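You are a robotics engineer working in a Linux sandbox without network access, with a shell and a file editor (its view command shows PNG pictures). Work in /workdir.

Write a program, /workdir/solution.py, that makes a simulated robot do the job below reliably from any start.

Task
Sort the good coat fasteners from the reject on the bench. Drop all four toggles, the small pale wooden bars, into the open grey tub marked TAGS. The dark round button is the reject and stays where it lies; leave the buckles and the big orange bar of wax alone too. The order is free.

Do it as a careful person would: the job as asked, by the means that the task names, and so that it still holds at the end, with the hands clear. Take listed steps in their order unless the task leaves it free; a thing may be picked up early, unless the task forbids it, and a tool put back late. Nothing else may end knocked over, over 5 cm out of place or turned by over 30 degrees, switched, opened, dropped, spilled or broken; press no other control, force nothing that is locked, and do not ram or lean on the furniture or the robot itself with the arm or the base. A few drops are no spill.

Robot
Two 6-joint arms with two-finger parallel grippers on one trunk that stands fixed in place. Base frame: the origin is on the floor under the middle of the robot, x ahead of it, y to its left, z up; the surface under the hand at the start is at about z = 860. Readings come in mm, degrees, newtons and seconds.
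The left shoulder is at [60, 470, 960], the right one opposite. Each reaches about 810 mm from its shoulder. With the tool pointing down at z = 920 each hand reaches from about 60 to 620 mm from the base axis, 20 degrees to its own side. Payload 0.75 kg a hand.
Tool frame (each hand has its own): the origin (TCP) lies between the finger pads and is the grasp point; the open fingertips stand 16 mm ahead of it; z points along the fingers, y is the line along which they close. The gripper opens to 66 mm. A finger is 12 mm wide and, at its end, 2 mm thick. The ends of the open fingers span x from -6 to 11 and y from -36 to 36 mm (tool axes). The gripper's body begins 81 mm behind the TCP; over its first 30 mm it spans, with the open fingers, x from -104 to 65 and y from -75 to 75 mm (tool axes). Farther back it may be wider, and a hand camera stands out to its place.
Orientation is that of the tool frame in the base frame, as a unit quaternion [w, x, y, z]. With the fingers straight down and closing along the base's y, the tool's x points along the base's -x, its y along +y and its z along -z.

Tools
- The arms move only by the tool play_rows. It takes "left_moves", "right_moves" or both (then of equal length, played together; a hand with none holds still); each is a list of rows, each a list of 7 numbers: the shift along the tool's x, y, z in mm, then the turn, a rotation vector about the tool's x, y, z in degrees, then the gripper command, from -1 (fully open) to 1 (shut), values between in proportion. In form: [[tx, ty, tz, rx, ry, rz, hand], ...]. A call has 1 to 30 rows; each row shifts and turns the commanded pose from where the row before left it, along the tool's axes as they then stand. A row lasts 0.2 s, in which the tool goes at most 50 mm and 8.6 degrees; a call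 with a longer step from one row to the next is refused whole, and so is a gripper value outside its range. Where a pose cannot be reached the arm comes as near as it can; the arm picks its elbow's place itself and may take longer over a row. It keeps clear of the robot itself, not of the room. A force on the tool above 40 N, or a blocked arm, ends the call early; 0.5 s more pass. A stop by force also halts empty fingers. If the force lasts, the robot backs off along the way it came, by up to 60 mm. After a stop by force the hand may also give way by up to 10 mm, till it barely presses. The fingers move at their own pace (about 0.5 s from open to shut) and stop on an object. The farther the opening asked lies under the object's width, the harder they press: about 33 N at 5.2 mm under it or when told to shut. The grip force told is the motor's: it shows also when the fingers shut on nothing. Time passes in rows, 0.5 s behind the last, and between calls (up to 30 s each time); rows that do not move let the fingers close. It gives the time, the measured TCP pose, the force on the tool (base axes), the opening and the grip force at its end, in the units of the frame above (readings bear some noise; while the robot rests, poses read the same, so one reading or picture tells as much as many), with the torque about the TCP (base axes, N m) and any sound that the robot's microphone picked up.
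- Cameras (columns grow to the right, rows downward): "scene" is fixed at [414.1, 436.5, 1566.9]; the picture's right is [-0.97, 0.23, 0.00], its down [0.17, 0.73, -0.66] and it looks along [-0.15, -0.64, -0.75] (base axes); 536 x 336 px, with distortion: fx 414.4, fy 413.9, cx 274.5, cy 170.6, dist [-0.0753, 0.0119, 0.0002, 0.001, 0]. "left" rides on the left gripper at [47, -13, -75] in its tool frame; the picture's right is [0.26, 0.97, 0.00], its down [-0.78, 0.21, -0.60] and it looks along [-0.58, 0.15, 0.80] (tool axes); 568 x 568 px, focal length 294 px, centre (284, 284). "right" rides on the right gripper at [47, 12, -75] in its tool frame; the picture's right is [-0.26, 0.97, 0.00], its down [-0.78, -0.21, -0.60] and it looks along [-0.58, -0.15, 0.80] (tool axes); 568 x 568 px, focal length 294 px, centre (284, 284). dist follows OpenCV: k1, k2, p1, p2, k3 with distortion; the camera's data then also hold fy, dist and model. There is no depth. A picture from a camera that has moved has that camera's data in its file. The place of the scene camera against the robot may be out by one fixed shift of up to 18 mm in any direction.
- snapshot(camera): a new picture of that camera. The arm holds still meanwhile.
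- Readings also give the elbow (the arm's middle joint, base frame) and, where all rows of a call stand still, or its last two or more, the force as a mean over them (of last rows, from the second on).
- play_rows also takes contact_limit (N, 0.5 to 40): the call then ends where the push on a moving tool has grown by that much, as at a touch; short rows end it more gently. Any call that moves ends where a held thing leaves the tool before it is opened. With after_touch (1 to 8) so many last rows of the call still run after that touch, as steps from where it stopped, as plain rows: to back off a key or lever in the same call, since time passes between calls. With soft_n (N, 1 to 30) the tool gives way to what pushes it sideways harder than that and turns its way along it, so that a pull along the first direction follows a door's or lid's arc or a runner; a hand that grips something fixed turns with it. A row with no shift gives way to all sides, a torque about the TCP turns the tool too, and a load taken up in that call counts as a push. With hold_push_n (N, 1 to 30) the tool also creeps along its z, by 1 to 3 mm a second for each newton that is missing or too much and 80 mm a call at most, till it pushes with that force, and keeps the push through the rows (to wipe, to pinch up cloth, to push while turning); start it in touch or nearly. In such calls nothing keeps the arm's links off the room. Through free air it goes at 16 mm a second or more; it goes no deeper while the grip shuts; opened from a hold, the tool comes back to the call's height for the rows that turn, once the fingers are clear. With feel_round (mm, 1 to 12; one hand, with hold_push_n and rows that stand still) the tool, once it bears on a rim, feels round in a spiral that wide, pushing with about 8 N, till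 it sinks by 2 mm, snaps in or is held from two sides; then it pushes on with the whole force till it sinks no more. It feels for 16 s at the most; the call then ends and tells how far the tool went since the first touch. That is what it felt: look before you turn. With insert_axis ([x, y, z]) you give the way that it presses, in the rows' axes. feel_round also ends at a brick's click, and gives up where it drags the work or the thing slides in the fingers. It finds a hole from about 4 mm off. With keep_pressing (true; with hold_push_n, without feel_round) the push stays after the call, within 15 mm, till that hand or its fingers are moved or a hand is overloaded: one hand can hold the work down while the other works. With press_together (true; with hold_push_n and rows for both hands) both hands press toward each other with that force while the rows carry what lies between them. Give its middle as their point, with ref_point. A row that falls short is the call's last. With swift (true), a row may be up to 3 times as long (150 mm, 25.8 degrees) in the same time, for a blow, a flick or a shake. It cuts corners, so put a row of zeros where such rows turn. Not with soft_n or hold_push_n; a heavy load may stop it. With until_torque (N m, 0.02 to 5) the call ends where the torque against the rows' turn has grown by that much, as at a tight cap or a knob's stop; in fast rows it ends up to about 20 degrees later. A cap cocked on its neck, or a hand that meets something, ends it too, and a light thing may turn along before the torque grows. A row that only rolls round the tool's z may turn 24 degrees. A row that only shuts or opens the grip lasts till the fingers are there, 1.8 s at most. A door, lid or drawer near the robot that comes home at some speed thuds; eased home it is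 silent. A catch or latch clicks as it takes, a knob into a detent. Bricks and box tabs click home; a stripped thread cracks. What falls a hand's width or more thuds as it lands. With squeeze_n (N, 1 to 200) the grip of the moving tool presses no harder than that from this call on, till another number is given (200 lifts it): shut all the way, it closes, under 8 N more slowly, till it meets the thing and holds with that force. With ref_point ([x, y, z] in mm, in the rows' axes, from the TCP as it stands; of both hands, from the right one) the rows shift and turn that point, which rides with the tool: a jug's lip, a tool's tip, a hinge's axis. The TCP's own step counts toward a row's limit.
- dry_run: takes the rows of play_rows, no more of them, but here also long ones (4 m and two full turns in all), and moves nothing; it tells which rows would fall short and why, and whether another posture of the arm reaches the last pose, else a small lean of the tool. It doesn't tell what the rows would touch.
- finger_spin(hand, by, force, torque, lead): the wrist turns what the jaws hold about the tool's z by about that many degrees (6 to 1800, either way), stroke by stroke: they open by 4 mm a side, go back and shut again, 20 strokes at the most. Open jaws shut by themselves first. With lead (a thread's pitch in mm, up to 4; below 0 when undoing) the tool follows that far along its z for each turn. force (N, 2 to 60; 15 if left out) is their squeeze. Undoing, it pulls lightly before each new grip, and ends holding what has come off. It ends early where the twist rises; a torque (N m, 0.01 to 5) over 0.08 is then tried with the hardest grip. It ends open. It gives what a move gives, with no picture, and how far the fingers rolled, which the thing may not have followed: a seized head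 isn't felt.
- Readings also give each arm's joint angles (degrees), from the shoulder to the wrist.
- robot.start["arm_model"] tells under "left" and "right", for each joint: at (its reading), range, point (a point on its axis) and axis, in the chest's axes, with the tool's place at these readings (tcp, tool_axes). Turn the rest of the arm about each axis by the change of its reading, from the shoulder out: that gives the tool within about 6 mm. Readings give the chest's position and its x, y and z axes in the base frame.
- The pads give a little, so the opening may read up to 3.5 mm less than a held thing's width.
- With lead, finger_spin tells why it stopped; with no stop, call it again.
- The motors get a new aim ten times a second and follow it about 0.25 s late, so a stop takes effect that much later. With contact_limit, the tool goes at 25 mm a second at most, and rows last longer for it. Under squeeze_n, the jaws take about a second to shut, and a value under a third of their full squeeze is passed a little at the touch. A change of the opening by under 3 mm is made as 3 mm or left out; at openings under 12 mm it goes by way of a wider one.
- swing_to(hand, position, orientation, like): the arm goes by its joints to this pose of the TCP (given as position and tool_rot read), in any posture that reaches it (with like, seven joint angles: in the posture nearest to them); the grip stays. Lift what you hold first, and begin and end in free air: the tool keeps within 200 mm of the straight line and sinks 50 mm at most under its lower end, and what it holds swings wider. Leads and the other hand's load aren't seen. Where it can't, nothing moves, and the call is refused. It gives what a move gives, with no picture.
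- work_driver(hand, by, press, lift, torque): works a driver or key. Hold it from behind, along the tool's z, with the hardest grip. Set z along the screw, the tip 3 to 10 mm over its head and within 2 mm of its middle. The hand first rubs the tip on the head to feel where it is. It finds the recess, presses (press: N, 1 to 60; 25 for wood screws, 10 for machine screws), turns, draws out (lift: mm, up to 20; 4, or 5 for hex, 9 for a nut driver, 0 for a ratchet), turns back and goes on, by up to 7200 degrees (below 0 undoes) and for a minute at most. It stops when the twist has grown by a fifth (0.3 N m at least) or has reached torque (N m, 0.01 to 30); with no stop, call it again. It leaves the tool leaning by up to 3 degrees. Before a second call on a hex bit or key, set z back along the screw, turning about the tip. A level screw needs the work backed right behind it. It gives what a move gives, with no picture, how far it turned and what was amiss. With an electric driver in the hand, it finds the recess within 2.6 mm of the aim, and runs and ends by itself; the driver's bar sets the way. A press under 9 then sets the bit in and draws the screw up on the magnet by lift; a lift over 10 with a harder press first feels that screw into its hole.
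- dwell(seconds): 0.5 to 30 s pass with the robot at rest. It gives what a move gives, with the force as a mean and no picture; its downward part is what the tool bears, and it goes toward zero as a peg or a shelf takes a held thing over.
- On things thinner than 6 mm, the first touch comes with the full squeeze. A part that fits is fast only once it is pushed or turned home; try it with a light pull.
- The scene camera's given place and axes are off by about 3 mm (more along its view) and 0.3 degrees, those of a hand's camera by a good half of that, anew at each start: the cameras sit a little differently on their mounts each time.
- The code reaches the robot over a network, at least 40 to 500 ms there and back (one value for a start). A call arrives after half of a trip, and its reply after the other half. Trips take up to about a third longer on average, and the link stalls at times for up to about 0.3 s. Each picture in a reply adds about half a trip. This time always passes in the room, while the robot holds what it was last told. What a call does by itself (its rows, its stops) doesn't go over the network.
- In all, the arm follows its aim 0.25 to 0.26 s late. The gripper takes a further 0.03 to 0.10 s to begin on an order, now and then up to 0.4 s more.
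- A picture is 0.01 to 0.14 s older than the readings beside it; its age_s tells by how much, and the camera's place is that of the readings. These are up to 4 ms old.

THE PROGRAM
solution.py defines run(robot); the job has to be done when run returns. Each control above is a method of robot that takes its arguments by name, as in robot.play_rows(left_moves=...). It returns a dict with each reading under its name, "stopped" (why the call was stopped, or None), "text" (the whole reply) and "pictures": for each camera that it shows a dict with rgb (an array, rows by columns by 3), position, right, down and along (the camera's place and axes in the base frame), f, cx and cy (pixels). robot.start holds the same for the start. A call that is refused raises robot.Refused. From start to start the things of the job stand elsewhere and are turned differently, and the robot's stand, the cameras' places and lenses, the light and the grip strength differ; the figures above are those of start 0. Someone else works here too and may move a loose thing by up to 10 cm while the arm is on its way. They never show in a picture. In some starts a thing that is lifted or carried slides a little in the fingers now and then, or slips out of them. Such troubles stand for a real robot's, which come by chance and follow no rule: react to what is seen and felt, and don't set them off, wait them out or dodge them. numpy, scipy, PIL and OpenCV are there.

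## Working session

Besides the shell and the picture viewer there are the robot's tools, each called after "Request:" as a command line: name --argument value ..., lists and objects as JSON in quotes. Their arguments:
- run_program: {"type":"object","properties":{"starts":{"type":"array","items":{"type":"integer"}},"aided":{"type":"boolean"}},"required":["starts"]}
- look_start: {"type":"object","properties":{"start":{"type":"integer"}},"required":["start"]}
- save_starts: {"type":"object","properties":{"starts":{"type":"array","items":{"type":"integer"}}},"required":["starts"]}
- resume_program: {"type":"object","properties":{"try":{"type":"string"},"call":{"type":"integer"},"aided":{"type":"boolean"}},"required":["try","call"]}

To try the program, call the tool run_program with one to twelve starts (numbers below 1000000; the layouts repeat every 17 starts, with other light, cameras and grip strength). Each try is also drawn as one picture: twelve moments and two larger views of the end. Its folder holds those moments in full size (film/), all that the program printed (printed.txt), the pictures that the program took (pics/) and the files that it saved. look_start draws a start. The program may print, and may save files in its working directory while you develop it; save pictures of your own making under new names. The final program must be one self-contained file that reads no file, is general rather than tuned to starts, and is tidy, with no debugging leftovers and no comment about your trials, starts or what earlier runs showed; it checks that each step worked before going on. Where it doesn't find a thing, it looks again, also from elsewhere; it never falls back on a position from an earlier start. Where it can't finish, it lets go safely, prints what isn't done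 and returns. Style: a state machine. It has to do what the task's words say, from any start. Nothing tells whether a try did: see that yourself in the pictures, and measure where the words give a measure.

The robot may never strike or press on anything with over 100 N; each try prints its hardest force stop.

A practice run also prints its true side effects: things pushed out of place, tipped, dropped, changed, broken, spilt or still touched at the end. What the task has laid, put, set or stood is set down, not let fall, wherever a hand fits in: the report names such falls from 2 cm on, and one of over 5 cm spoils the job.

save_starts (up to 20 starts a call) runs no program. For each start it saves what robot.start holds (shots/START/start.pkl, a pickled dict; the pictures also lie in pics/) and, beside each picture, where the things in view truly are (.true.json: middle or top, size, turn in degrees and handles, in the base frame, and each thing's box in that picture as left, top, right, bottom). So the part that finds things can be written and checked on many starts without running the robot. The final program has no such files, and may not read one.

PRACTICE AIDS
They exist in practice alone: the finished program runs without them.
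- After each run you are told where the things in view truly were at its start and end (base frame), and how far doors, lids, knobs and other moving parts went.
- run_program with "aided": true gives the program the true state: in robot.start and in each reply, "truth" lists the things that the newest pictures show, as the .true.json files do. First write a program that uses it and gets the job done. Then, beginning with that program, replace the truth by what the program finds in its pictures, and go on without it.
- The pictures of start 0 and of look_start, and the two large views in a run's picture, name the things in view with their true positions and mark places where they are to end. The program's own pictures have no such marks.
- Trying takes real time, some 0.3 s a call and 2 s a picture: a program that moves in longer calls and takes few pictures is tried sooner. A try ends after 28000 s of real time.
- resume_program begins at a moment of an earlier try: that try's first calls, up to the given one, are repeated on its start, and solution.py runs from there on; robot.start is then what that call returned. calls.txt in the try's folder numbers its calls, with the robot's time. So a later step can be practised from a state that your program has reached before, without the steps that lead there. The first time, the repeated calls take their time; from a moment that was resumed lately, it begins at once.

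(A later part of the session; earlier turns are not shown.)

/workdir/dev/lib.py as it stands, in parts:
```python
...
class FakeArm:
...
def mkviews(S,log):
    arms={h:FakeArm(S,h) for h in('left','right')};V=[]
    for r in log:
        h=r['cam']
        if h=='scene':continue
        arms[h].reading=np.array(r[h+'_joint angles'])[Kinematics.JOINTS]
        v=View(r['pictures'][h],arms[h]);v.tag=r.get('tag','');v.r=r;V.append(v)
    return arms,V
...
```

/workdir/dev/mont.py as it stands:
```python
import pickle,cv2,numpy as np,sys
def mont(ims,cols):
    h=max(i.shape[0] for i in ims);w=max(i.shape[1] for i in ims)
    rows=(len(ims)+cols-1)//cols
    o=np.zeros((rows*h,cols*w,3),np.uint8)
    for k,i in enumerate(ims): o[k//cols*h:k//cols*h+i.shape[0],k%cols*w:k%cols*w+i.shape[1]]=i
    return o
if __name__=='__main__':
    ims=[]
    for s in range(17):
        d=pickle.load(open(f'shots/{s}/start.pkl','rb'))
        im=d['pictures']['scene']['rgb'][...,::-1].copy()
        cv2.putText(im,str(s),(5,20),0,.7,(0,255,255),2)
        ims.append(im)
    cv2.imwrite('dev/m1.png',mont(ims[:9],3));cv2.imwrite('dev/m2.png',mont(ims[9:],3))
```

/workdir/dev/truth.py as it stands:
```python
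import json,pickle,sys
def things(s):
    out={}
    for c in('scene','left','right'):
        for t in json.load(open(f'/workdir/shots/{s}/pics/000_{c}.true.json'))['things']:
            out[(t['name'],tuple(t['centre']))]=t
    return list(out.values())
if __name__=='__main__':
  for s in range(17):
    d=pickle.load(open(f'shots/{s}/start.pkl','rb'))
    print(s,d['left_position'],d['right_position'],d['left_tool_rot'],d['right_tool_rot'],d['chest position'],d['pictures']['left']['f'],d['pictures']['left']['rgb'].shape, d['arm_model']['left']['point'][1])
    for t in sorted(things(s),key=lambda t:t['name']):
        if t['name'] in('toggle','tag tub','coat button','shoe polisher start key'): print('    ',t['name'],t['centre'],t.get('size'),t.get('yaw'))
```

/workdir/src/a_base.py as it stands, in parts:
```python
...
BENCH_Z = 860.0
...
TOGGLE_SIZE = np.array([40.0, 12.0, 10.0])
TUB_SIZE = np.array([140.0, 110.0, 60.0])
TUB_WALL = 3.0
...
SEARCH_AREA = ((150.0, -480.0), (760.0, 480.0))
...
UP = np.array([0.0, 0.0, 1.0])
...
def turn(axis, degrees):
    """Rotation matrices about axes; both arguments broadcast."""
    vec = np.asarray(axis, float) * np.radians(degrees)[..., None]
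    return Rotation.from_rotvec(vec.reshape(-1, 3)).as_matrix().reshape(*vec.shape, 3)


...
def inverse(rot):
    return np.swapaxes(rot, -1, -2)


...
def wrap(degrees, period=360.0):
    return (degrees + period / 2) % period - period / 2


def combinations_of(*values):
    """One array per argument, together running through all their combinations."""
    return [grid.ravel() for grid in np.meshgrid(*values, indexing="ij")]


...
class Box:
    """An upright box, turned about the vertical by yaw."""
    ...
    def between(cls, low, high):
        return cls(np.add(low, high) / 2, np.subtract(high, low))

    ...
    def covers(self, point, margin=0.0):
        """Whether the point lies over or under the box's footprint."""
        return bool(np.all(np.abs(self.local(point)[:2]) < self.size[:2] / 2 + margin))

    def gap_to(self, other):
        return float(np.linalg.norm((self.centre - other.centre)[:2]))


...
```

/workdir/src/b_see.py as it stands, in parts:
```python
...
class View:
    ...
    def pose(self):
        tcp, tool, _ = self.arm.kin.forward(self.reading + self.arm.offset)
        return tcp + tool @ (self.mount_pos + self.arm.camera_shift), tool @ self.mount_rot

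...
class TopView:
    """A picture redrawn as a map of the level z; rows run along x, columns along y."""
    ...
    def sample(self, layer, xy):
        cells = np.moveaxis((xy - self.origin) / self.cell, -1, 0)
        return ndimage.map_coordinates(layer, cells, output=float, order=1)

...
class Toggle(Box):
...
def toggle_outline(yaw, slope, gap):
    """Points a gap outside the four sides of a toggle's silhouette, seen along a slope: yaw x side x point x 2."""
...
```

```bash
cd /workdir; cat src/b_see.py; cat dev/lib.py; cat dev/evt.py
```

```text
# ---------------------------------------------------------------- pictures

class View:
    """A picture from a hand camera, placed with its arm's current calibration."""

    def __init__(self, picture, arm):
        self.rgb, self.arm = picture["rgb"], arm
        self.reading, self.opening = arm.reading.copy(), arm.opening
        self.focal = picture["f"]
        self.middle = np.array([picture["cx"], picture["cy"]]) - 0.5
        tcp, tool, _ = arm.kin.forward(self.reading)
        self.mount_pos = tool.T @ (picture["position"] - tcp)
        self.mount_rot = tool.T @ np.column_stack([picture["right"], picture["down"], picture["along"]])
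        self.clear = self.clear_of_fingers()

    def pose(self):
        tcp, tool, _ = self.arm.kin.forward(self.reading + self.arm.offset)
        return tcp + tool @ (self.mount_pos + self.arm.camera_shift), tool @ self.mount_rot

    def pixels(self, rays):
        """The pixels that see rays given in the camera's axes."""
        return np.clip(rays[..., :2] / np.maximum(rays[..., 2:], 1e-3) * self.focal + self.middle, -9999, 9999)

    def bearings(self, pixels):
        """The rays through pixels, in the camera's axes."""
        flat = (np.asarray(pixels, float) - self.middle) / self.focal
        return np.column_stack([flat, np.ones(len(flat))])

    def clear_of_fingers(self):
        mask = np.ones(self.rgb.shape[:2], np.uint8)
        for side in (-1, 1):
            corners = np.array([(end * half, side * (self.opening / 2 + depth), z)
                                for z, half, thickness in FINGER for end in (-1, 1) for depth in (0, thickness)])
            outline = self.pixels((corners - self.mount_pos) @ self.mount_rot)
            cv2.fillConvexPoly(mask, cv2.convexHull(outline.astype(np.int32)), 0)
        return mask


def tones(rgb):
    """Logarithmic brightness, red over blue, and red over green."""
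    red, green, blue = np.log(cv2.GaussianBlur(rgb.astype(np.float32), (0, 0), 0.7) + 4).transpose(2, 0, 1)
    return np.array([(red + green) / 2, red - blue, red - green])


def relative_tones(rgb):
    """Tones measured from those of the picture's bare wood, which takes out exposure and colour cast."""
    layers = tones(rgb)
    level, warmth, _ = sample = layers[:, ::4, ::4].reshape(3, -1)
    woody = (warmth > 0.35) & (warmth < 1.2) & (level > np.log(40))
    if woody.sum() < 200:
        return layers - np.float32([5.1, 0.6, 0.2])[:, None, None]
    woody &= level > np.percentile(level[woody], 90) - 0.5
    return layers - np.median(sample[:, woody], axis=1)[:, None, None]


class TopView:
    """A picture redrawn as a map of the level z; rows run along x, columns along y."""

    def __init__(self, view, z, area=SEARCH_AREA, cell=1.0):
        self.origin, self.cell, self.z = np.array(area[0], float), cell, z
        self.eye, rot = view.pose()
        xs, ys = (np.arange(low, high, cell) for low, high in zip(*area))
        points = np.dstack([*np.meshgrid(xs, ys, indexing="ij"), np.full((len(xs), len(ys)), z)])
        pixels = view.pixels((points - self.eye) @ rot).astype(np.float32)
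        self.seen = cv2.remap(view.clear, pixels, None, cv2.INTER_NEAREST) > 0
        self.level, warmth, redness = (cv2.remap(layer, pixels, None, cv2.INTER_LINEAR, borderValue=-3.0)
                                       for layer in relative_tones(view.rgb))
        self.wood = (self.level > -1.1) & (warmth > -0.27) & (warmth < 0.65) & (np.abs(redness - 0.3 * warmth) < 0.13)
        self.grey = (self.level > -1.2) & (warmth < -0.33) & (warmth > -1.0) & self.seen
        self.blue = (self.level > -1.8) & (warmth < -1.2) & (redness < -0.45) & self.seen

    def places(self, cells):
        return self.origin + self.cell * np.asarray(cells, float)

    def sample(self, layer, xy):
        cells = np.moveaxis((xy - self.origin) / self.cell, -1, 0)
        return ndimage.map_coordinates(layer, cells, output=float, order=1)

    def silhouette(self, points):
        """Mask of the cells that the hull of these points hides from the camera."""
        spread = (self.eye[2] - self.z) / np.maximum(self.eye[2] - points[:, 2:], 5.0)
        cells = (self.eye[:2] + (points[:, :2] - self.eye[:2]) * spread - self.origin) / self.cell
        hull = cv2.convexHull(np.round(cells[:, ::-1] * 16).astype(np.int32))
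        return cv2.fillConvexPoly(np.zeros(self.seen.shape, np.uint8), hull, 1, shift=4)

    def blobs(self, mask, bottom, top):
        """An upright box round each connected patch of a mask."""
        boxes = []
        for outline in cv2.findContours(mask.astype(np.uint8), cv2.RETR_EXTERNAL, cv2.CHAIN_APPROX_SIMPLE)[0]:
            centre, size, yaw = cv2.minAreaRect(self.places(outline[:, 0, ::-1]).astype(np.float32))
            boxes.append(Box(np.array([*centre, (bottom + top) / 2]), np.array([*size, top - bottom]), yaw))
        return boxes


def around(box, reach):
    return box.centre[:2] - reach, box.centre[:2] + reach


# ---------------------------------------------------------------- self-calibration

def match_features(views):
    """SIFT matches between all pairs of views: the two views' indices and the two bearings."""
    sift, matcher = cv2.SIFT_create(nfeatures=900, contrastThreshold=0.015), cv2.BFMatcher()
    features = {}
    for i, view in enumerate(views):
        grey = (255 * (cv2.cvtColor(view.rgb, cv2.COLOR_RGB2GRAY) / 255) ** 0.7).astype(np.uint8)
        keys, descriptors = sift.detectAndCompute(grey, cv2.erode(view.clear, np.ones((21, 21))))
        if len(keys) > 10:
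            features[i] = view.bearings(np.array([key.pt for key in keys]) - 0.25), descriptors
    matches = []
    for (i, (rays_i, descriptors_i)), (j, (rays_j, descriptors_j)) in itertools.combinations(features.items(), 2):
        back = [match.trainIdx for match in matcher.match(descriptors_j, descriptors_i)]
        matches += [(i, j, rays_i[best.queryIdx], rays_j[best.trainIdx])
                    for best, second in matcher.knnMatch(descriptors_i, descriptors_j, k=2)
                    if best.distance < 0.75 * second.distance and back[best.trainIdx] == best.queryIdx]
    return [np.array(column) for column in zip(*matches)]


def calibrate(views, arms):
    """Sets the joint offsets and camera shifts that make matched rays meet; tells whether enough do."""
    first, second, bearing_a, bearing_b = match_features(views)
    spread = np.array([0.8, 0.6, 0.6, 3.0, 3.0, 3.0, 1.0, 1.0, 1.0])

    def misses(x):
        for arm, values in zip(arms, x.reshape(len(arms), -1) * spread):
            arm.offset, arm.camera_shift = values[:6], values[6:]
        pos, rot = map(np.array, zip(*(view.pose() for view in views)))
        a, b, base = apply(rot[first], bearing_a), apply(rot[second], bearing_b), pos[second] - pos[first]
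        across_a, across_b = np.cross(base, a), np.cross(base, b)
        return views[0].focal * np.sum(across_a * b, 1) / np.sqrt(np.sum(across_a ** 2 + across_b ** 2, 1) + 1e-9)

    def residuals(x, scale):
        miss = misses(x) / scale
        return np.concatenate([miss / np.sqrt(1 + miss ** 2), 1.5 * x])

    x = np.zeros(len(arms) * len(spread))
    for scale in (20.0, 5.0, 1.5):
        x = least_squares(residuals, x, args=(scale,), max_nfev=25, ftol=1e-6).x
    meeting = np.abs(misses(x)) < 2.0
    return meeting.sum() > 200 and meeting.mean() > 0.3


# ---------------------------------------------------------------- finding things

@dataclass(eq=False)
class Toggle(Box):
    score: float = 0.0
    attempts: int = 0


def toggle_outline(yaw, slope, gap):
    """Points a gap outside the four sides of a toggle's silhouette, seen along a slope: yaw x side x point x 2."""
    along, across = np.moveaxis(turn(UP, yaw)[..., :2, :2], -1, 0)
    rounding = 3.0
    core = TOGGLE_SIZE / 2 - rounding
    sides = []
    for normal, tangent, depth, span in ((across, along, core[1], core[0] - 2), (along, across, core[0], core[1])):
        lean = np.abs(normal @ slope)[..., None]
        reach = depth + core[2] * lean + rounding * np.hypot(1, lean) + gap
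        sides += [(sign * reach * normal)[..., None, :] + np.linspace(-span, span, 7)[:, None] * tangent[..., None, :]
                  for sign in (-1, 1)]
    return np.stack(sides, -3)


def edge_score(contrasts):
    """High only where all four sides, along the last axis, are brighter inside than outside."""
    return 1 / np.mean(1 / np.clip(contrasts, 0.003, 0.3), axis=-1)


def toggle_candidates(view, area):
    """Rough places and turns of bright bars in a dark seam."""
    top = TopView(view, BENCH_Z + TOGGLE_SIZE[2] / 2, area, cell=2.0)
    yaws, scores = np.arange(0.0, 180.0, 12.0), []
    for yaw in yaws:
        kernels = np.zeros((4, 31, 31), np.float32)
        for gap, weight in ((-2.0, 1 / 7), (4.0, -1 / 7)):
            cells = np.round(toggle_outline(yaw, np.zeros(2), gap) / top.cell).astype(int) + 15
            np.add.at(kernels, (np.arange(4)[:, None], cells[..., 0], cells[..., 1]), weight)
        scores.append(edge_score(np.dstack([cv2.filter2D(top.level, -1, kernel) for kernel in kernels])))
    best = np.max(scores, axis=0) * ndimage.binary_erosion(top.wood)
    peaks = np.argwhere((best == ndimage.maximum_filter(best, 9)) & (best > 0.04))
    return [(top.places((i, j)), yaws[np.argmax([score[i, j] for score in scores])]) for i, j in peaks]


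def fit_toggle(view, xy, yaw, plate):
    """Fits a toggle's silhouette near a rough pose; None if what is there is no toggle."""
    on_plate = plate.covers(np.append(xy, BENCH_Z))
    z = BENCH_Z + TOGGLE_SIZE[2] / 2 + on_plate * plate.size[2]
    eye = view.pose()[0]
    xy = eye[:2] + (xy - eye[:2]) * (eye[2] - z) / (eye[2] - BENCH_Z - TOGGLE_SIZE[2] / 2)
    top, slope = TopView(view, z, (xy - 45, xy + 45)), (xy - eye[:2]) / (eye[2] - z)
    if np.linalg.norm(slope) > 1.7 or np.linalg.norm(eye - [*xy, z]) > 560:
        return None
    for step, swing in ((1.5, 4.0), (0.5, 1.5)):
        dx, dy, dyaw = combinations_of(*[np.arange(-3, 4)] * 3)
        places, yaws = xy + step * np.column_stack([dx, dy]), yaw + swing * dyaw
        inner, outer = (top.sample(top.level, places[:, None, None] + toggle_outline(yaws, slope, gap))
                        for gap in (-2.0, 2.0))
        contrasts = np.clip(inner - outer, -0.4, 0.4).mean(-1)
        best = np.argmax(edge_score(contrasts) + 0.1 * contrasts.mean(-1))
        xy, yaw, score = places[best], yaws[best], edge_score(contrasts[best])
    body, ring = (xy + toggle_outline(yaw, slope, gap) for gap in (-3.5, 6.0))
    bench = (top.wood & (top.level > top.sample(top.level, body).mean() - 0.6)).astype(float)
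    if score < 0.06 or top.sample(top.wood.astype(float), body).mean() < 0.9:
        return None
    if top.sample(bench, ring).mean() < 0.5 and not on_plate:
        return None
    return Toggle(np.append(xy, z), TOGGLE_SIZE, yaw, score)


def toggles_in(view, plate, area=SEARCH_AREA):
    fits = [fit_toggle(view, xy, yaw, plate) for xy, yaw in toggle_candidates(view, area)]
    found = []
    for fit in sorted(filter(None, fits), key=lambda toggle: -toggle.score):
        if all(fit.gap_to(other) > 9 for other in found):
            found.append(fit)
    return found
import glob,pickle,json,re,sys,types
import numpy as np
sys.path.insert(0,'/workdir/dev')
from mont import mont
from truth import things
src=''.join(open(f).read() for f in sorted(glob.glob('/workdir/src/*.py')))
sol=types.ModuleType('sol');sys.modules['sol']=sol;exec(compile(src,'sol','exec'),sol.__dict__)
globals().update({k:v for k,v in sol.__dict__.items() if not k.startswith('__')})
np.set_printoptions(precision=1,suppress=True,linewidth=200)
class FakeArm:
    def __init__(s,S,h):
        s.kin=Kinematics(S['arm_model'][h],S['chest position'],S['chest axes']);s.offset=np.zeros(6);s.camera_shift=np.zeros(3);s.name=h
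def mkviews(S,log):
    arms={h:FakeArm(S,h) for h in('left','right')};V=[]
    for r in log:
        h=r['cam']
        if h=='scene':continue
        arms[h].reading=np.array(r[h+'_joint angles'])[Kinematics.JOINTS]
        v=View(r['pictures'][h],arms[h]);v.tag=r.get('tag','');v.r=r;V.append(v)
    return arms,V
def pix(v,P):
    pos,rot=v.pose();q=(np.atleast_2d(P)-pos)@rot
    return q[:,:2]/q[:,2:]*v.focal+v.middle-.5
from lib import *
import time
def truthT(r,s):
    T=r.get('truth') or things(s)
    return T
ims=[];allt=[];allf=[]
for s in (0,2,7,13):
    S,log,mv=pickle.load(open(f'runs/004_start{s}/log.pkl','rb'))
    FakeArm.opening=66
    arms,V=mkviews(S,log);V=[v for v in V if v.tag[0]=='s']
    t=time.time();m=calibrate(V,list(arms.values()));print(s,m,time.time()-t)
    for a in arms.values():print(a.offset,a.camera_shift)
    pickle.dump({h:(a.offset,a.camera_shift) for h,a in arms.items()},open(f'dev/cal4_{s}.pkl','wb'))
    TT=[t for t in things(s) if t['name']=='toggle'];k=np.array([t for t in things(s) if t['name']=='shoe polisher start key'][0]['centre'])
    plate=Box.between(k+[-28,-315,-160],k+[228,55,-152])
    rays=[[] for _ in TT]
    t=time.time()
    for v in V:
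        F=toggles_in(v,plate);im=v.rgb[...,::-1].copy();im[v.clear==0]//=2;im[v.clear==0,0]+=60
        for f in F:
            d=[np.linalg.norm(f.centre-t['centre']) for t in TT];i=np.argmin(d)
            ok=d[i]<15
            if ok: rays[i].append((v.pose()[0],f.centre,v.arm.name));allt.append((f.score,*(f.centre-TT[i]['centre'])[:2],wrap(f.yaw-TT[i]['yaw'],180)))
            else: allf.append(f.score);print('  false',v.arm.name,v.tag,f.centre-k,round(f.score,2))
            u=np.int32(pix(v,f.centre)[0]);cv2.circle(im,tuple(u),22,(0,255,0) if ok else (0,0,255),2);cv2.putText(im,'%.2f'%f.score,tuple(u+15),0,.8,(255,255,255),2)
        if s in(7,13):ims.append(im)
    print(' time',time.time()-t)
    for t,r in zip(TT,rays):
      for h in arms:
        rr=[x for x in r if x[2]==h]
        if len(rr)>2:
            A=[np.eye(3)-np.outer(unit(b-a),unit(b-a)) for a,b,_ in rr];X=np.linalg.solve(sum(A),sum(M@x[0] for M,x in zip(A,rr)))
            print('  ',t['centre'],h,len(rr),'tri err',X-t['centre'],'plane err',np.median([x[1] for x in rr],0)-t['centre'])
allt=np.array(allt);print(np.percentile(allt[:,0]*100,[0,5,25,50]),allt[:,1:].std(0))
cv2.imwrite('dev/m1.png',cv2.resize(mont(ims,9),None,fx=.38,fy=.38,interpolation=cv2.INTER_AREA))
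```

```bash
cd /workdir; cat dev/exp3.py; cat dev/truth.py; cat dev/mont.py
```

```text
import pickle
def run(robot):
    S=robot.start; log=[]; moves=[]
    kin={h:Kinematics(S['arm_model'][h],S['chest position'],S['chest axes']) for h in('left','right')}
    st={'r':S}
    Q=lambda h:np.array(st['r'][h+'_joint angles'])[Kinematics.JOINTS]
    aim={h:Q(h) for h in kin}
    def ori(yaw,lean=(0,0)):
        l=np.hypot(*lean); t=turn(unit([lean[1],-lean[0],0]),l) if l else np.eye(3)
        return t@turn(UP,yaw)@POINTING_DOWN
    def goq(h,q,g=-1,step=30,tag='',**kw):
        k=kin[h];p0,R0,_=k.forward(aim[h]);p1,R1,_=k.forward(q)
        n=int(max(1,np.ceil(np.linalg.norm(p1-p0)/step),np.ceil(np.abs(q-aim[h]).max()/6)))
        while True:
            P,R,_=k.forward(np.linspace(aim[h],q,n+1))
            rows=np.c_[apply(inverse(R[:-1]),np.diff(P,axis=0)),Rotation.from_matrix(inverse(R[:-1])@R[1:]).as_rotvec(degrees=True),np.full(n,g)]
            if np.linalg.norm(rows[:,3:6],axis=1).max()<8.4 and np.linalg.norm(rows[:,:3],axis=1).max()<48:break
            n+=1
        rows=rows.tolist()
        for i in range(0,n,30):
            st['r']=r=robot.play_rows(**{h+'_moves':rows[i:i+30]},**kw)
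        d=q-aim[h];aim[h]=q
        moves.append((h,q,d,Q(h),r[h+'_force'],r[h+'_torque'],tag))
        if r['stopped']:print(tag,h,p1.round(1),(np.array(r[h+'_position'])-p1).round(1),'dq',np.sign(d).astype(int),'lag',(Q(h)-q).round(1),r[h+'_force'],r['stopped'],r[h+'_grip_width'])
        if r['stopped']: aim[h]=Q(h)
    def go(h,p,R,**kw):
        q=kin[h].solve(np.array(p,float),R)
        if np.isnan(q).any() or (q<kin[h].limits[:,0]+2).any() or (q>kin[h].limits[:,1]-2).any(): print('unreach',p,q);return False
        goq(h,q,**kw);return True
    def snap(c,tag=''):
        r=robot.snapshot(camera=c);log.append({**st['r'],**r,'cam':c,'tag':tag})

    go('left',[250,470,1130],ori(0))
    for h,s in(('right',-1),('left',1)):
        for i,(p,yaw,lean) in enumerate([((280,330,1130),0,(0,0)),((380,280,1130),0,(0,0)),((380,160,1120),0,(0,0)),((300,90,1120),0,(0,0)),((380,60,1120),0,(5,15)),((360,150,1130),45,(0,0)),((380,220,1130),80,(0,0)),((300,200,1200),0,(10,0)),((300,150,1130),-40,(0,0))]):
            if go(h,[p[0],s*p[1],p[2]],ori(-s*yaw,(lean[0],-s*lean[1]))): snap(h,f's{i}')
        go(h,[250,s*470,1130],ori(0))
    if abs(S['left_position'][1]-120.5)<1:
        go('left',[330,200,1100],ori(0))
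        for roll,g in((0,-1),(0,.6),(-90,.6),(-90,-1)):
            R=turn([0,1,0],0)@turn([1,0,0],-90)@turn(UP,roll)@POINTING_DOWN
            if roll==0 and g==-1: go('left',[350,60,1050],ori(0,(0,-45)))
            go('left',[350,-60,980],R,g=g)
            go('right',[330,-90,1130],ori(0));snap('right',f'g{roll}');snap('scene',f'g{roll}')
            go('right',[300,-250,1130],ori(0))
        go('left',[350,60,1050],ori(0,(0,-45)));go('left',[330,200,1100],ori(0))
    pickle.dump((S,log,moves),open('log.pkl','wb'))
import json,pickle,sys
def things(s):
    out={}
    for c in('scene','left','right'):
        for t in json.load(open(f'/workdir/shots/{s}/pics/000_{c}.true.json'))['things']:
            out[(t['name'],tuple(t['centre']))]=t
    return list(out.values())
if __name__=='__main__':
  for s in range(17):
    d=pickle.load(open(f'shots/{s}/start.pkl','rb'))
    print(s,d['left_position'],d['right_position'],d['left_tool_rot'],d['right_tool_rot'],d['chest position'],d['pictures']['left']['f'],d['pictures']['left']['rgb'].shape, d['arm_model']['left']['point'][1])
    for t in sorted(things(s),key=lambda t:t['name']):
        if t['name'] in('toggle','tag tub','coat button','shoe polisher start key'): print('    ',t['name'],t['centre'],t.get('size'),t.get('yaw'))
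import pickle,cv2,numpy as np,sys
def mont(ims,cols):
    h=max(i.shape[0] for i in ims);w=max(i.shape[1] for i in ims)
    rows=(len(ims)+cols-1)//cols
    o=np.zeros((rows*h,cols*w,3),np.uint8)
    for k,i in enumerate(ims): o[k//cols*h:k//cols*h+i.shape[0],k%cols*w:k%cols*w+i.shape[1]]=i
    return o
if __name__=='__main__':
    ims=[]
    for s in range(17):
        d=pickle.load(open(f'shots/{s}/start.pkl','rb'))
        im=d['pictures']['scene']['rgb'][...,::-1].copy()
        cv2.putText(im,str(s),(5,20),0,.7,(0,255,255),2)
        ims.append(im)
    cv2.imwrite('dev/m1.png',mont(ims[:9],3));cv2.imwrite('dev/m2.png',mont(ims[9:],3))
```

View /workdir/dev/m1.png

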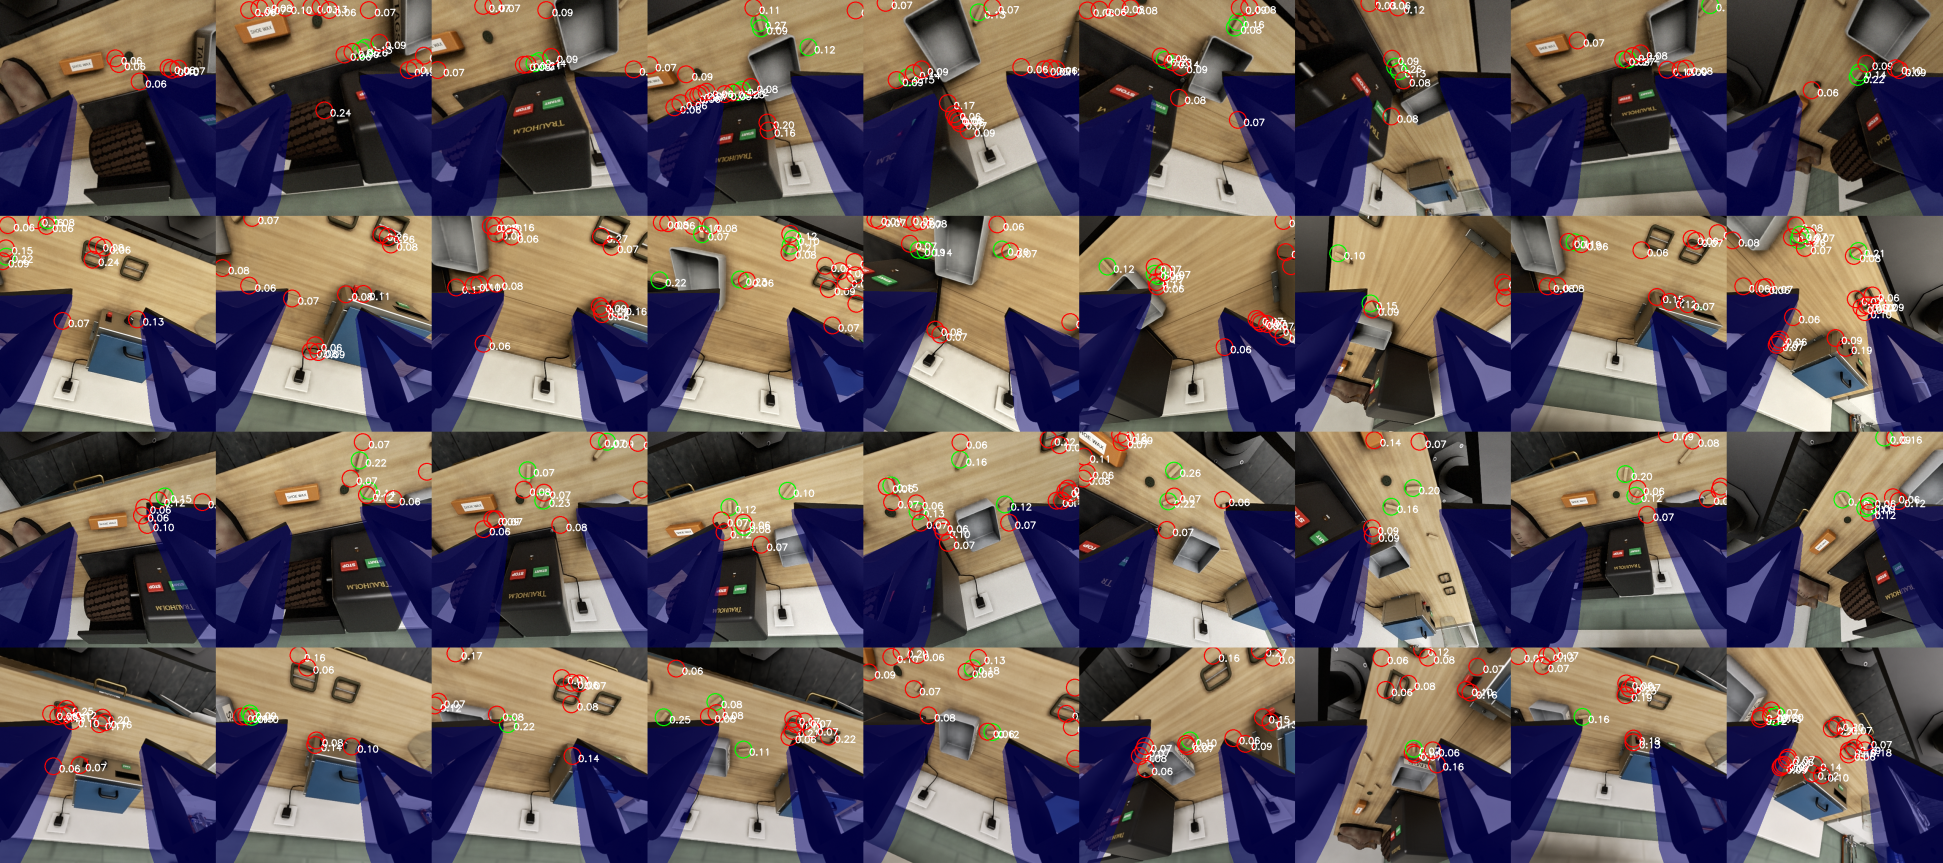

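View /workdir/start0/pics/000_scene.png

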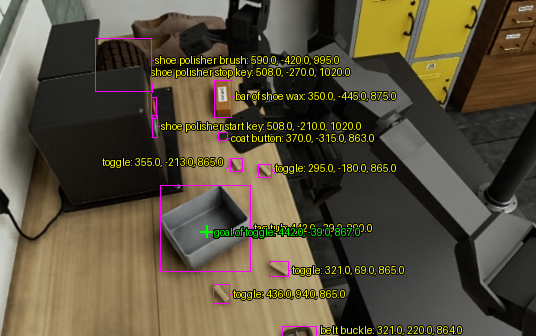

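```bash
cd /workdir; python dev/truth.py | grep -v '^[0-9]' | awk '{$1=$1};1' | sed 's/\.[0-9]//g; s/shoe polisher start //; s/\[40, 12, 10\]//; s/\[140, 110, 60\]//; s/, 86[0-9]//; s/\[26, 26, [0-9]\]//' | paste -d' ' - - - - - - -
```

```text
coat button [370, -315]  -90 key [508, -210, 1020] None None tag tub [442, -39, 890]  23 toggle [355, -213]  106 toggle [295, -180]  -68 toggle [321, 69]  132 toggle [436, 94]  -63
coat button [420, -274]  -90 key [558, -160, 1020] None None tag tub [506, 53, 890]  176 toggle [409, -191]  22 toggle [382, -142]  141 toggle [511, 207]  149 toggle [378, 2]  140
coat button [367, -230]  -90 key [558, -160, 1020] None None tag tub [504, 21, 890]  16 toggle [427, -125]  76 toggle [332, -104]  138 toggle [445, 205]  144 toggle [329, 170]  101
coat button [420, -232]  -90 key [558, -110, 1020] None None tag tub [458, -5, 890]  81 toggle [446, -129]  -68 toggle [356, -153]  74 toggle [414, 222]  81 toggle [353, 29]  -176
coat button [320, -227]  -90 key [458, -110, 1020] None None tag tub [363, 10, 890]  12 toggle [278, -131]  59 toggle [226, -43]  131 toggle [325, 226]  120 toggle [362, 112]  -92
coat button [420, -260]  -90 key [558, -160, 1020] None None tag tub [516, 2, 890]  -103 toggle [355, -131]  106 toggle [406, -201]  11 toggle [405, 147]  -2 toggle [323, 24]  58
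coat button [370, -245]  -90 key [508, -110, 1020] None None tag tub [313, 26, 890]  -125 toggle [391, -158]  -103 toggle [296, -94]  -155 toggle [481, 64]  -160 toggle [343, 146]  -1
coat button [320, -284]  -90 key [458, -160, 1020] None None tag tub [371, -56, 890]  6 toggle [416, -190]  94 toggle [258, -72]  2 toggle [344, 38]  133 toggle [231, 140]  176
coat button [420, -213]  -90 key [558, -210, 1020] None None tag tub [492, 83, 890]  152 toggle [482, -63]  -25 toggle [436, -129]  -106 toggle [360, 95]  115 toggle [322, 157]  -8
coat button [370, -205]  -90 key [508, -210, 1020] None None tag tub [377, 0, 890]  -161 toggle [370, -132]  140 toggle [270, -128]  -57 toggle [408, 141]  -18 toggle [265, 134]  -152
coat button [420, -297]  -90 key [558, -160, 1020] None None tag tub [396, -93, 890]  -177 toggle [453, -196]  -76 toggle [350, -199]  -68 toggle [432, 24]  -15 toggle [420, 110]  -29
coat button [358, -230]  -90 key [558, -160, 1020] None None tag tub [461, -53, 890]  90 toggle [472, -161]  -56 toggle [315, -42]  122 toggle [306, 173]  89 toggle [357, 109]  -36
coat button [420, -244]  -90 key [558, -210, 1020] None None tag tub [401, -1, 890]  85 toggle [518, -147]  -164 toggle [345, -257]  -75 toggle [415, 145]  -126 toggle [356, 108]  -87
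coat button [420, -244]  -90 key [558, -210, 1020] None None tag tub [539, -23, 890]  -176 toggle [440, -178]  -39 toggle [363, -199]  159 toggle [497, 78]  -65 toggle [357, -26]  136
key [508, -110, 1020] None None tag tub [447, 91, 890]  179 toggle [359, -2]  -60 toggle [310, 59]  -165 toggle [387, 240]  153 toggle [267, 205]  80 coat button [370, -308]  -90
key [508, -160, 1020] None None tag tub [377, -82, 890]  127 toggle [418, -203]  0 toggle [346, -203]  -50 toggle [357, 61]  -119 toggle [267, 127]  -176 coat button [366, -230]  -90
key [558, -160, 1020] None None tag tub [471, 84, 890]  -36 toggle [456, -69]  -35 toggle [376, -118]  133 toggle [484, 209]  -174 toggle [311, 57]  77 
```

```bash
cd /workdir; cat > dev/data.py <<'E'
from lib import *
def load(s):
    S,log,mv=pickle.load(open(f'/workdir/runs/004_start{s}/log.pkl','rb'))
    FakeArm.opening=66
    arms,V=mkviews(S,log);V=[v for v in V if v.tag[0]=='s']
    for h,(o,c) in pickle.load(open(f'/workdir/dev/cal4_{s}.pkl','rb')).items(): arms[h].offset,arms[h].camera_shift=o,c
    T=things(s)
    TT=[t for t in T if t['name']=='toggle'];k=np.array([t for t in T if t['name']=='shoe polisher start key'][0]['centre'])
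    tub=[t for t in T if t['name']=='tag tub'][0]
    return arms,V,TT,k,tub
E
cat > dev/p1.py <<'E'
from data import *
ims=[]
for s in (0,2,7,13):
    arms,V,TT,k,tub=load(s)
    for t in TT:
        c=np.array(t['centre']);row=[]
        for v in V:
            top=TopView(v,865,(c[:2]-40,c[:2]+40),.5)
            if top.seen[60:100,60:100].all() and np.linalg.norm(top.eye-c)<560:
                im=cv2.warpAffine(top.level,cv2.getRotationMatrix2D((80,80),-t['yaw'],1),(160,160))
                im=np.clip((im-np.median(im))*250+160,0,255).astype(np.uint8)
                im=cv2.cvtColor(im[10:150,30:130],cv2.COLOR_GRAY2BGR)
                cv2.putText(im,'%d'%np.linalg.norm(top.eye-c),(2,12),0,.4,(0,255,255));row.append(im)
        ims+=(row+[np.zeros((140,100,3),np.uint8)]*9)[:9]
cv2.imwrite('dev/m1.png',mont(ims,18))
E
python dev/p1.py
```

```text
(no output)
```

View /workdir/dev/m1.png

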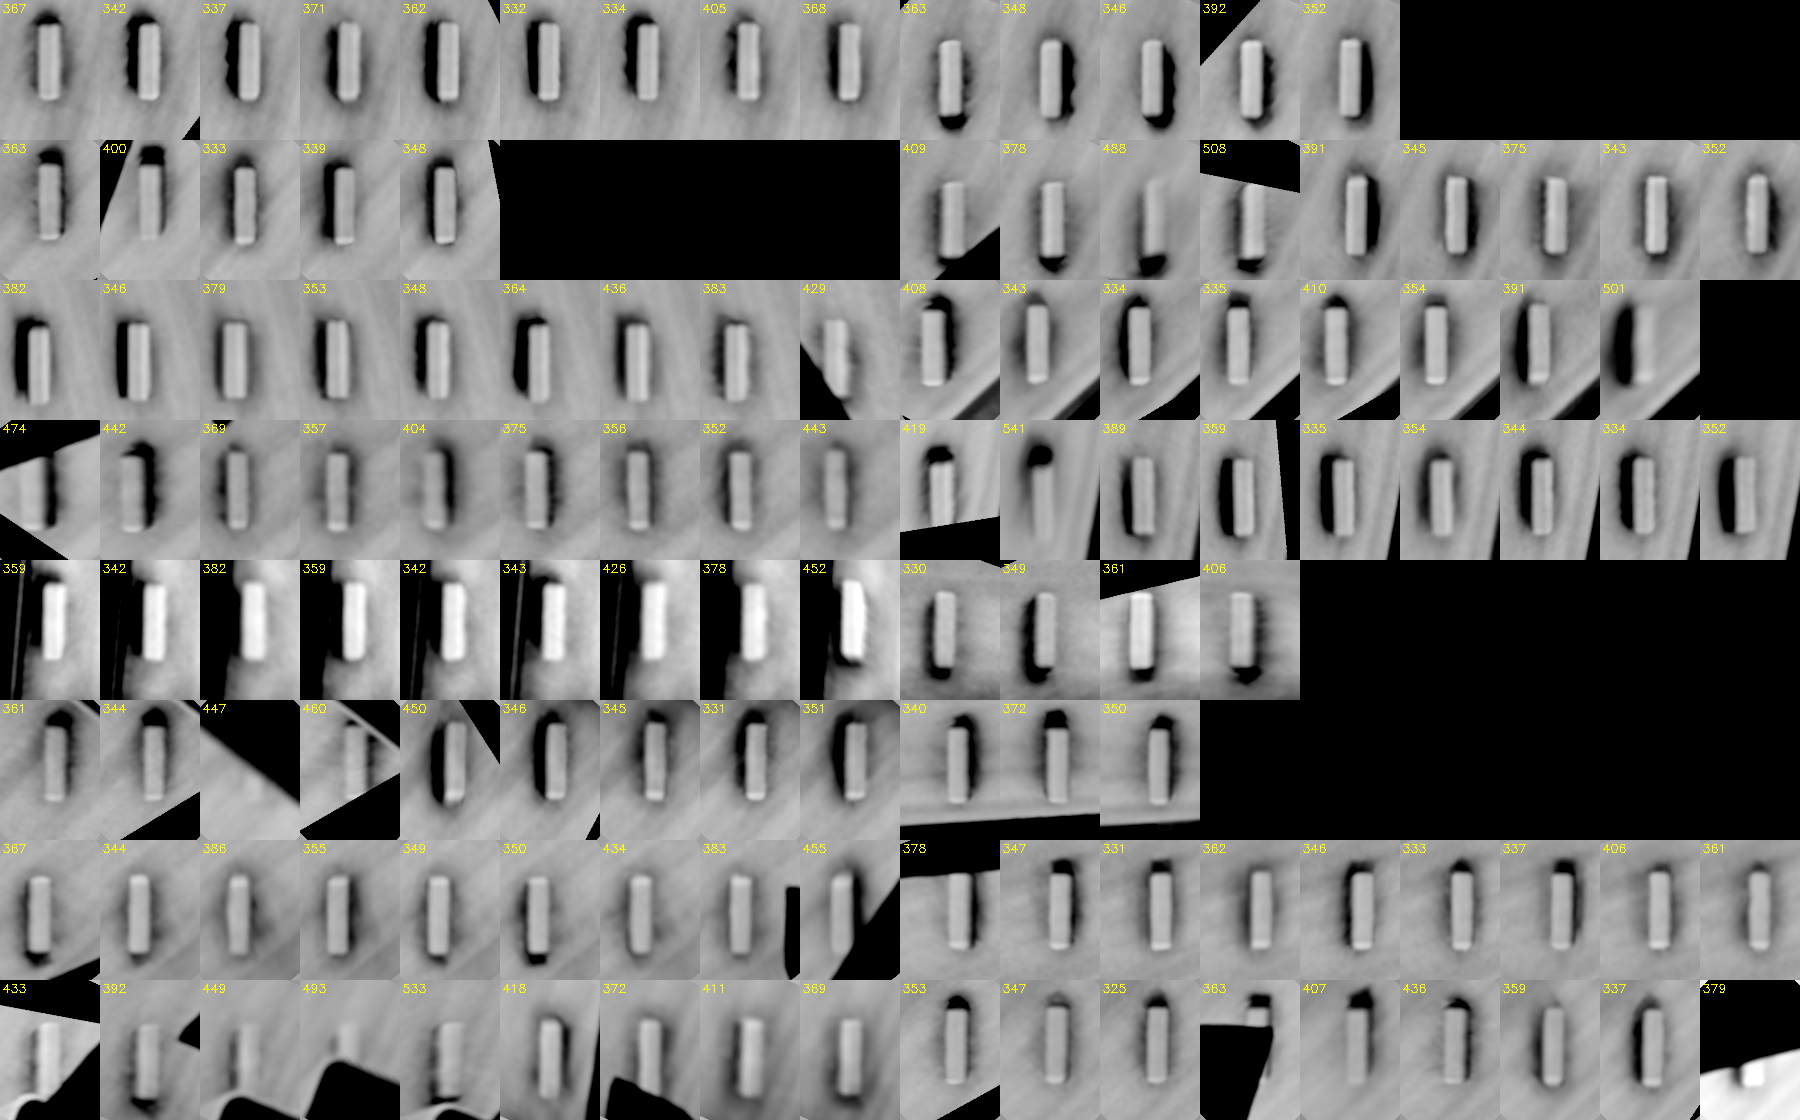

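```bash
cd /workdir; python - <<'E'
s=open('src/b_see.py').read()
i=s.index('def toggle_outline')
s=s[:i]+'''def toggle_outline(yaw, gap):
    """Points a gap outside the edge of a toggle's top face, from its middle: one row of points for each yaw."""
    long, wide = TOGGLE_SIZE[:2] / 2 - 0.5 + gap
    half = [(along, wide) for along in np.linspace(-16, 16, 7)] + [(long, across) for across in (-2.5, 0, 2.5)]
    return np.vstack([half, np.negative(half)]) @ inverse(turn(UP, yaw)[..., :2, :2])


def edge_score(contrasts, axis=-1):
    """High only where the inside is brighter than the outside all the way round."""
    return 1 / np.mean(1 / np.clip(contrasts + 0.03, 0.01, 0.25), axis=axis) - 0.03


def toggle_candidates(view, area):
    """Rough places and turns of bright bars with a dark seam."""
    top = TopView(view, BENCH_Z + TOGGLE_TOP, area, cell=2.0)
    cells = np.argwhere(ndimage.binary_erosion(top.wood & top.seen)
                        & (top.level > ndimage.uniform_filter(top.level, 11) + 0.03))
    level, yaws = np.pad(top.level, 15, mode="edge"), np.arange(0.0, 180.0, 10.0)
    inner, outer = (np.round(toggle_outline(yaws, gap) / top.cell).astype(int) @ [level.shape[1], 1]
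                    for gap in (-3.0, 3.0))
    index, level = (cells + 15) @ [level.shape[1], 1], level.ravel()
    scores = np.array([edge_score(level[index + a[:, None]] - level[index + b[:, None]], axis=0)
                       for a, b in zip(inner, outer)])
    best = np.zeros(top.level.shape)
    best[tuple(cells.T)] = scores.max(0)
    peaks = ((best == ndimage.maximum_filter(best, 7)) & (best > 0.03))[tuple(cells.T)]
    return zip(top.places(cells[peaks]), yaws[scores.argmax(0)[peaks]])


def fit_toggle(view, xy, yaw, plate):
    """Fits a toggle's top face near a rough pose; None if what is there is no toggle."""
    on_plate = plate.covers(np.append(xy, BENCH_Z))
    z = BENCH_Z + TOGGLE_TOP + on_plate * plate.size[2]
    eye = view.pose()[0]
    xy = eye[:2] + (xy - eye[:2]) * (eye[2] - z) / (eye[2] - BENCH_Z - TOGGLE_TOP)
    top = TopView(view, z, (xy - 45, xy + 45))
    for step, swing in ((1.0, 2.5), (0.3, 0.8)):
        dx, dy, dyaw = combinations_of(*[np.arange(-3, 4)] * 3)
        places, yaws = xy + step * np.column_stack([dx, dy]), yaw + swing * dyaw
        inner, outer = (top.sample(top.level, places[:, None] + toggle_outline(yaws, gap)) for gap in (-2.0, 2.0))
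        contrasts = np.clip(inner - outer, -0.3, 0.3)
        best = np.argmax(edge_score(contrasts) + 0.3 * contrasts.mean(-1))
        xy, yaw, score = places[best], yaws[best], edge_score(contrasts[best])
    face, seam, ring = (xy + toggle_outline(yaw, gap) for gap in (-3.5, 2.0, 11.0))
    levels = top.sample(top.level, face)
    t = Toggle(np.append(xy, z - TOGGLE_TOP + TOGGLE_SIZE[2] / 2), TOGGLE_SIZE, yaw, score)
    t.f = dict(score=score, std=levels.std(), wood=top.sample(top.wood * 1.0, face).mean(), seen=top.sample(top.seen * 1.0, seam).mean(),
               seamwood=top.sample(top.wood * 1.0, seam).mean(), ringwood=top.sample(top.wood * 1.0, ring).mean(), lev=levels.mean(),
               over=levels.mean() - np.percentile(top.sample(top.level, ring), 75), dark=np.percentile(levels.mean() - top.sample(top.level, seam), 25), plate=on_plate, dist=np.linalg.norm(eye - t.centre))
    return t


def toggles_in(view, plate, area=SEARCH_AREA):
    fits = [fit_toggle(view, xy, yaw, plate) for xy, yaw in toggle_candidates(view, area)]
    found = []
    for fit in sorted(filter(None, fits), key=lambda toggle: -toggle.score):
        if all(fit.gap_to(other) > 9 for other in found):
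            found.append(fit)
    return found
'''
open('src/b_see.py','w').write(s)
s=open('src/a_base.py').read()
s=s.replace('TUB_SIZE =','TOGGLE_TOP = 9.0\nTUB_SIZE =',1)
open('src/a_base.py','w').write(s)
E
cat > dev/evt.py <<'E'
from data import *
import time
A=[];B=[];E=[];t0=time.time();n=0
for s in (0,2,7,13):
    arms,V,TT,k,tub=load(s)
    plate=Box.between(k+[-28,-315,-160],k+[228,55,-152]);cnt=[0]*4
    for v in V:
        n+=1
        for f in toggles_in(v,plate):
            d=[np.linalg.norm(f.centre-t['centre']) for t in TT];i=np.argmin(d)
            if d[i]<12 and abs(wrap(f.yaw-TT[i]['yaw'],180))<15: A.append(f.f);cnt[i]+=1;E.append((*(f.centre-TT[i]['centre'])[:2],wrap(f.yaw-TT[i]['yaw'],180)))
            else: B.append((s,v.arm.name[0]+v.tag,f.centre-k,f.f))
    print(s,cnt)
print((time.time()-t0)/n,len(A),len(B),np.std(E,0))
np.set_printoptions(precision=2)
for key in A[0]: print(key,np.percentile([a[key]*1. for a in A],[0,5,25,50,95,100]))
print(list(A[0]))
for b in sorted(B,key=lambda b:-b[3]['score'])[:30]: print(b[0],b[1],b[2][:2].round(),*['%.2f'%x for x in b[3].values()])
E
python dev/evt.py
```

```text
0 [10, 9, 7, 12]
2 [14, 10, 11, 11]
7 [13, 4, 11, 3]
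13 [11, 12, 16, 11]
1.225717994901869 165 9789 [3.3 4.2 3. ]
score [0.03 0.05 0.18 0.21 0.22 0.22]
std [0.01 0.02 0.03 0.04 0.24 1.46]
wood [0.55 0.94 1.   1.   1.   1.  ]
seen [0.55 0.8  1.   1.   1.   1.  ]
seamwood [0.53 0.72 0.88 1.   1.   1.  ]
ringwood [0.45 0.61 0.85 1.   1.   1.  ]
lev [-1.29 -0.05  0.04  0.08  0.15  0.18]
over [-1.19 -0.04  0.04  0.07  0.16  0.23]
dark [-0.77  0.02  0.15  0.23  0.33  0.38]
plate [0. 0. 0. 0. 0. 0.]
dist [323.81 333.7  348.06 369.96 525.16 576.76]
['score', 'std', 'wood', 'seen', 'seamwood', 'ringwood', 'lev', 'over', 'dark', 'plate', 'dist']
0 ls3 [-173.  531.] 0.22 0.04 1.00 1.00 1.00 0.73 -0.18 0.02 0.30 0.00 418.12
2 rs4 [-173.  427.] 0.22 0.07 1.00 0.66 0.64 0.40 -0.12 0.40 0.55 0.00 470.85
2 ls4 [-175.  425.] 0.22 0.07 1.00 0.84 0.84 0.71 -0.12 0.43 0.47 0.00 386.54
7 rs7 [232.  33.] 0.22 0.26 1.00 1.00 0.25 0.30 -0.57 0.26 0.57 0.00 593.41
7 rs8 [ 271. -249.] 0.22 0.32 0.81 1.00 0.25 0.25 -0.74 0.40 0.47 0.00 638.71
7 ls3 [-173.  525.] 0.22 0.06 1.00 0.84 0.84 0.67 -0.09 0.54 0.42 0.00 444.58
13 rs4 [-174.  418.] 0.22 0.05 1.00 1.00 1.00 0.59 -0.16 0.28 0.38 0.00 430.17
7 rs6 [159. 148.] 0.22 0.29 1.00 1.00 0.45 0.30 -0.39 0.44 0.40 0.00 486.86
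7 ls2 [-168.  520.] 0.22 0.37 0.96 0.81 0.38 0.57 -0.47 -0.39 0.37 0.00 399.70
2 rs6 [-195.  533.] 0.22 0.11 1.00 1.00 1.00 0.70 -0.05 0.12 0.21 0.00 710.32
2 ls1 [-174.  436.] 0.22 0.04 1.00 1.00 1.00 1.00 -0.18 0.06 0.32 0.00 349.27
7 ls1 [-169.  432.] 0.22 0.29 1.00 0.75 0.38 0.40 -0.38 -0.21 0.43 0.00 343.95
2 ls2 [-175.  537.] 0.21 0.04 1.00 1.00 1.00 0.83 -0.14 -0.01 0.32 0.00 405.59
0 ls5 [-171.  428.] 0.21 0.05 1.00 1.00 0.98 0.53 -0.11 0.31 0.33 0.00 332.74
7 rs8 [ 272. -230.] 0.21 0.34 0.76 1.00 0.35 0.35 -0.77 -0.27 0.23 0.00 631.11
13 ls4 [-195.  421.] 0.21 0.08 1.00 0.85 0.74 0.71 -0.02 0.16 0.28 0.00 360.84
7 rs2 [196.  -6.] 0.21 0.28 1.00 1.00 0.20 0.30 -0.49 0.17 0.96 1.00 452.77
7 rs2 [ 193. -205.] 0.21 0.44 0.70 1.00 0.15 0.25 -0.78 0.65 0.77 1.00 498.66
0 ls2 [-170.  533.] 0.21 0.08 1.00 1.00 1.00 0.75 -0.14 0.09 0.33 0.00 371.89
7 ls3 [-173.  418.] 0.21 0.06 1.00 1.00 1.00 0.77 -0.11 0.01 0.34 0.00 382.53
2 rs6 [-176.  532.] 0.21 0.10 1.00 1.00 1.00 0.70 -0.07 0.00 0.28 0.00 709.81
13 ls2 [-190.  532.] 0.21 0.09 1.00 1.00 0.93 0.83 -0.11 -0.01 0.19 0.00 376.62
7 rs6 [161. 176.] 0.21 0.25 1.00 1.00 0.40 0.15 -0.40 0.99 0.46 0.00 502.75
13 ls2 [-173.  531.] 0.21 0.07 1.00 1.00 1.00 0.85 -0.13 0.07 0.31 0.00 378.42
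13 ls5 [-174.  427.] 0.21 0.06 1.00 1.00 1.00 0.85 -0.14 0.06 0.29 0.00 338.38
13 rs6 [-190.  521.] 0.21 0.10 1.00 1.00 1.00 0.70 -0.07 0.15 0.19 0.00 663.25
7 rs2 [ 194. -117.] 0.21 0.39 0.90 1.00 0.27 0.40 -0.63 -0.32 0.43 1.00 468.67
13 ls6 [-174.  429.] 0.21 0.05 1.00 1.00 1.00 0.93 -0.11 0.01 0.34 0.00 332.95
13 ls1 [-175.  429.] 0.21 0.05 1.00 1.00 1.00 1.00 -0.16 -0.02 0.31 0.00 343.73
2 rs6 [-192.  425.] 0.21 0.07 1.00 1.00 1.00 0.72 -0.02 0.12 0.22 0.00 617.24
```

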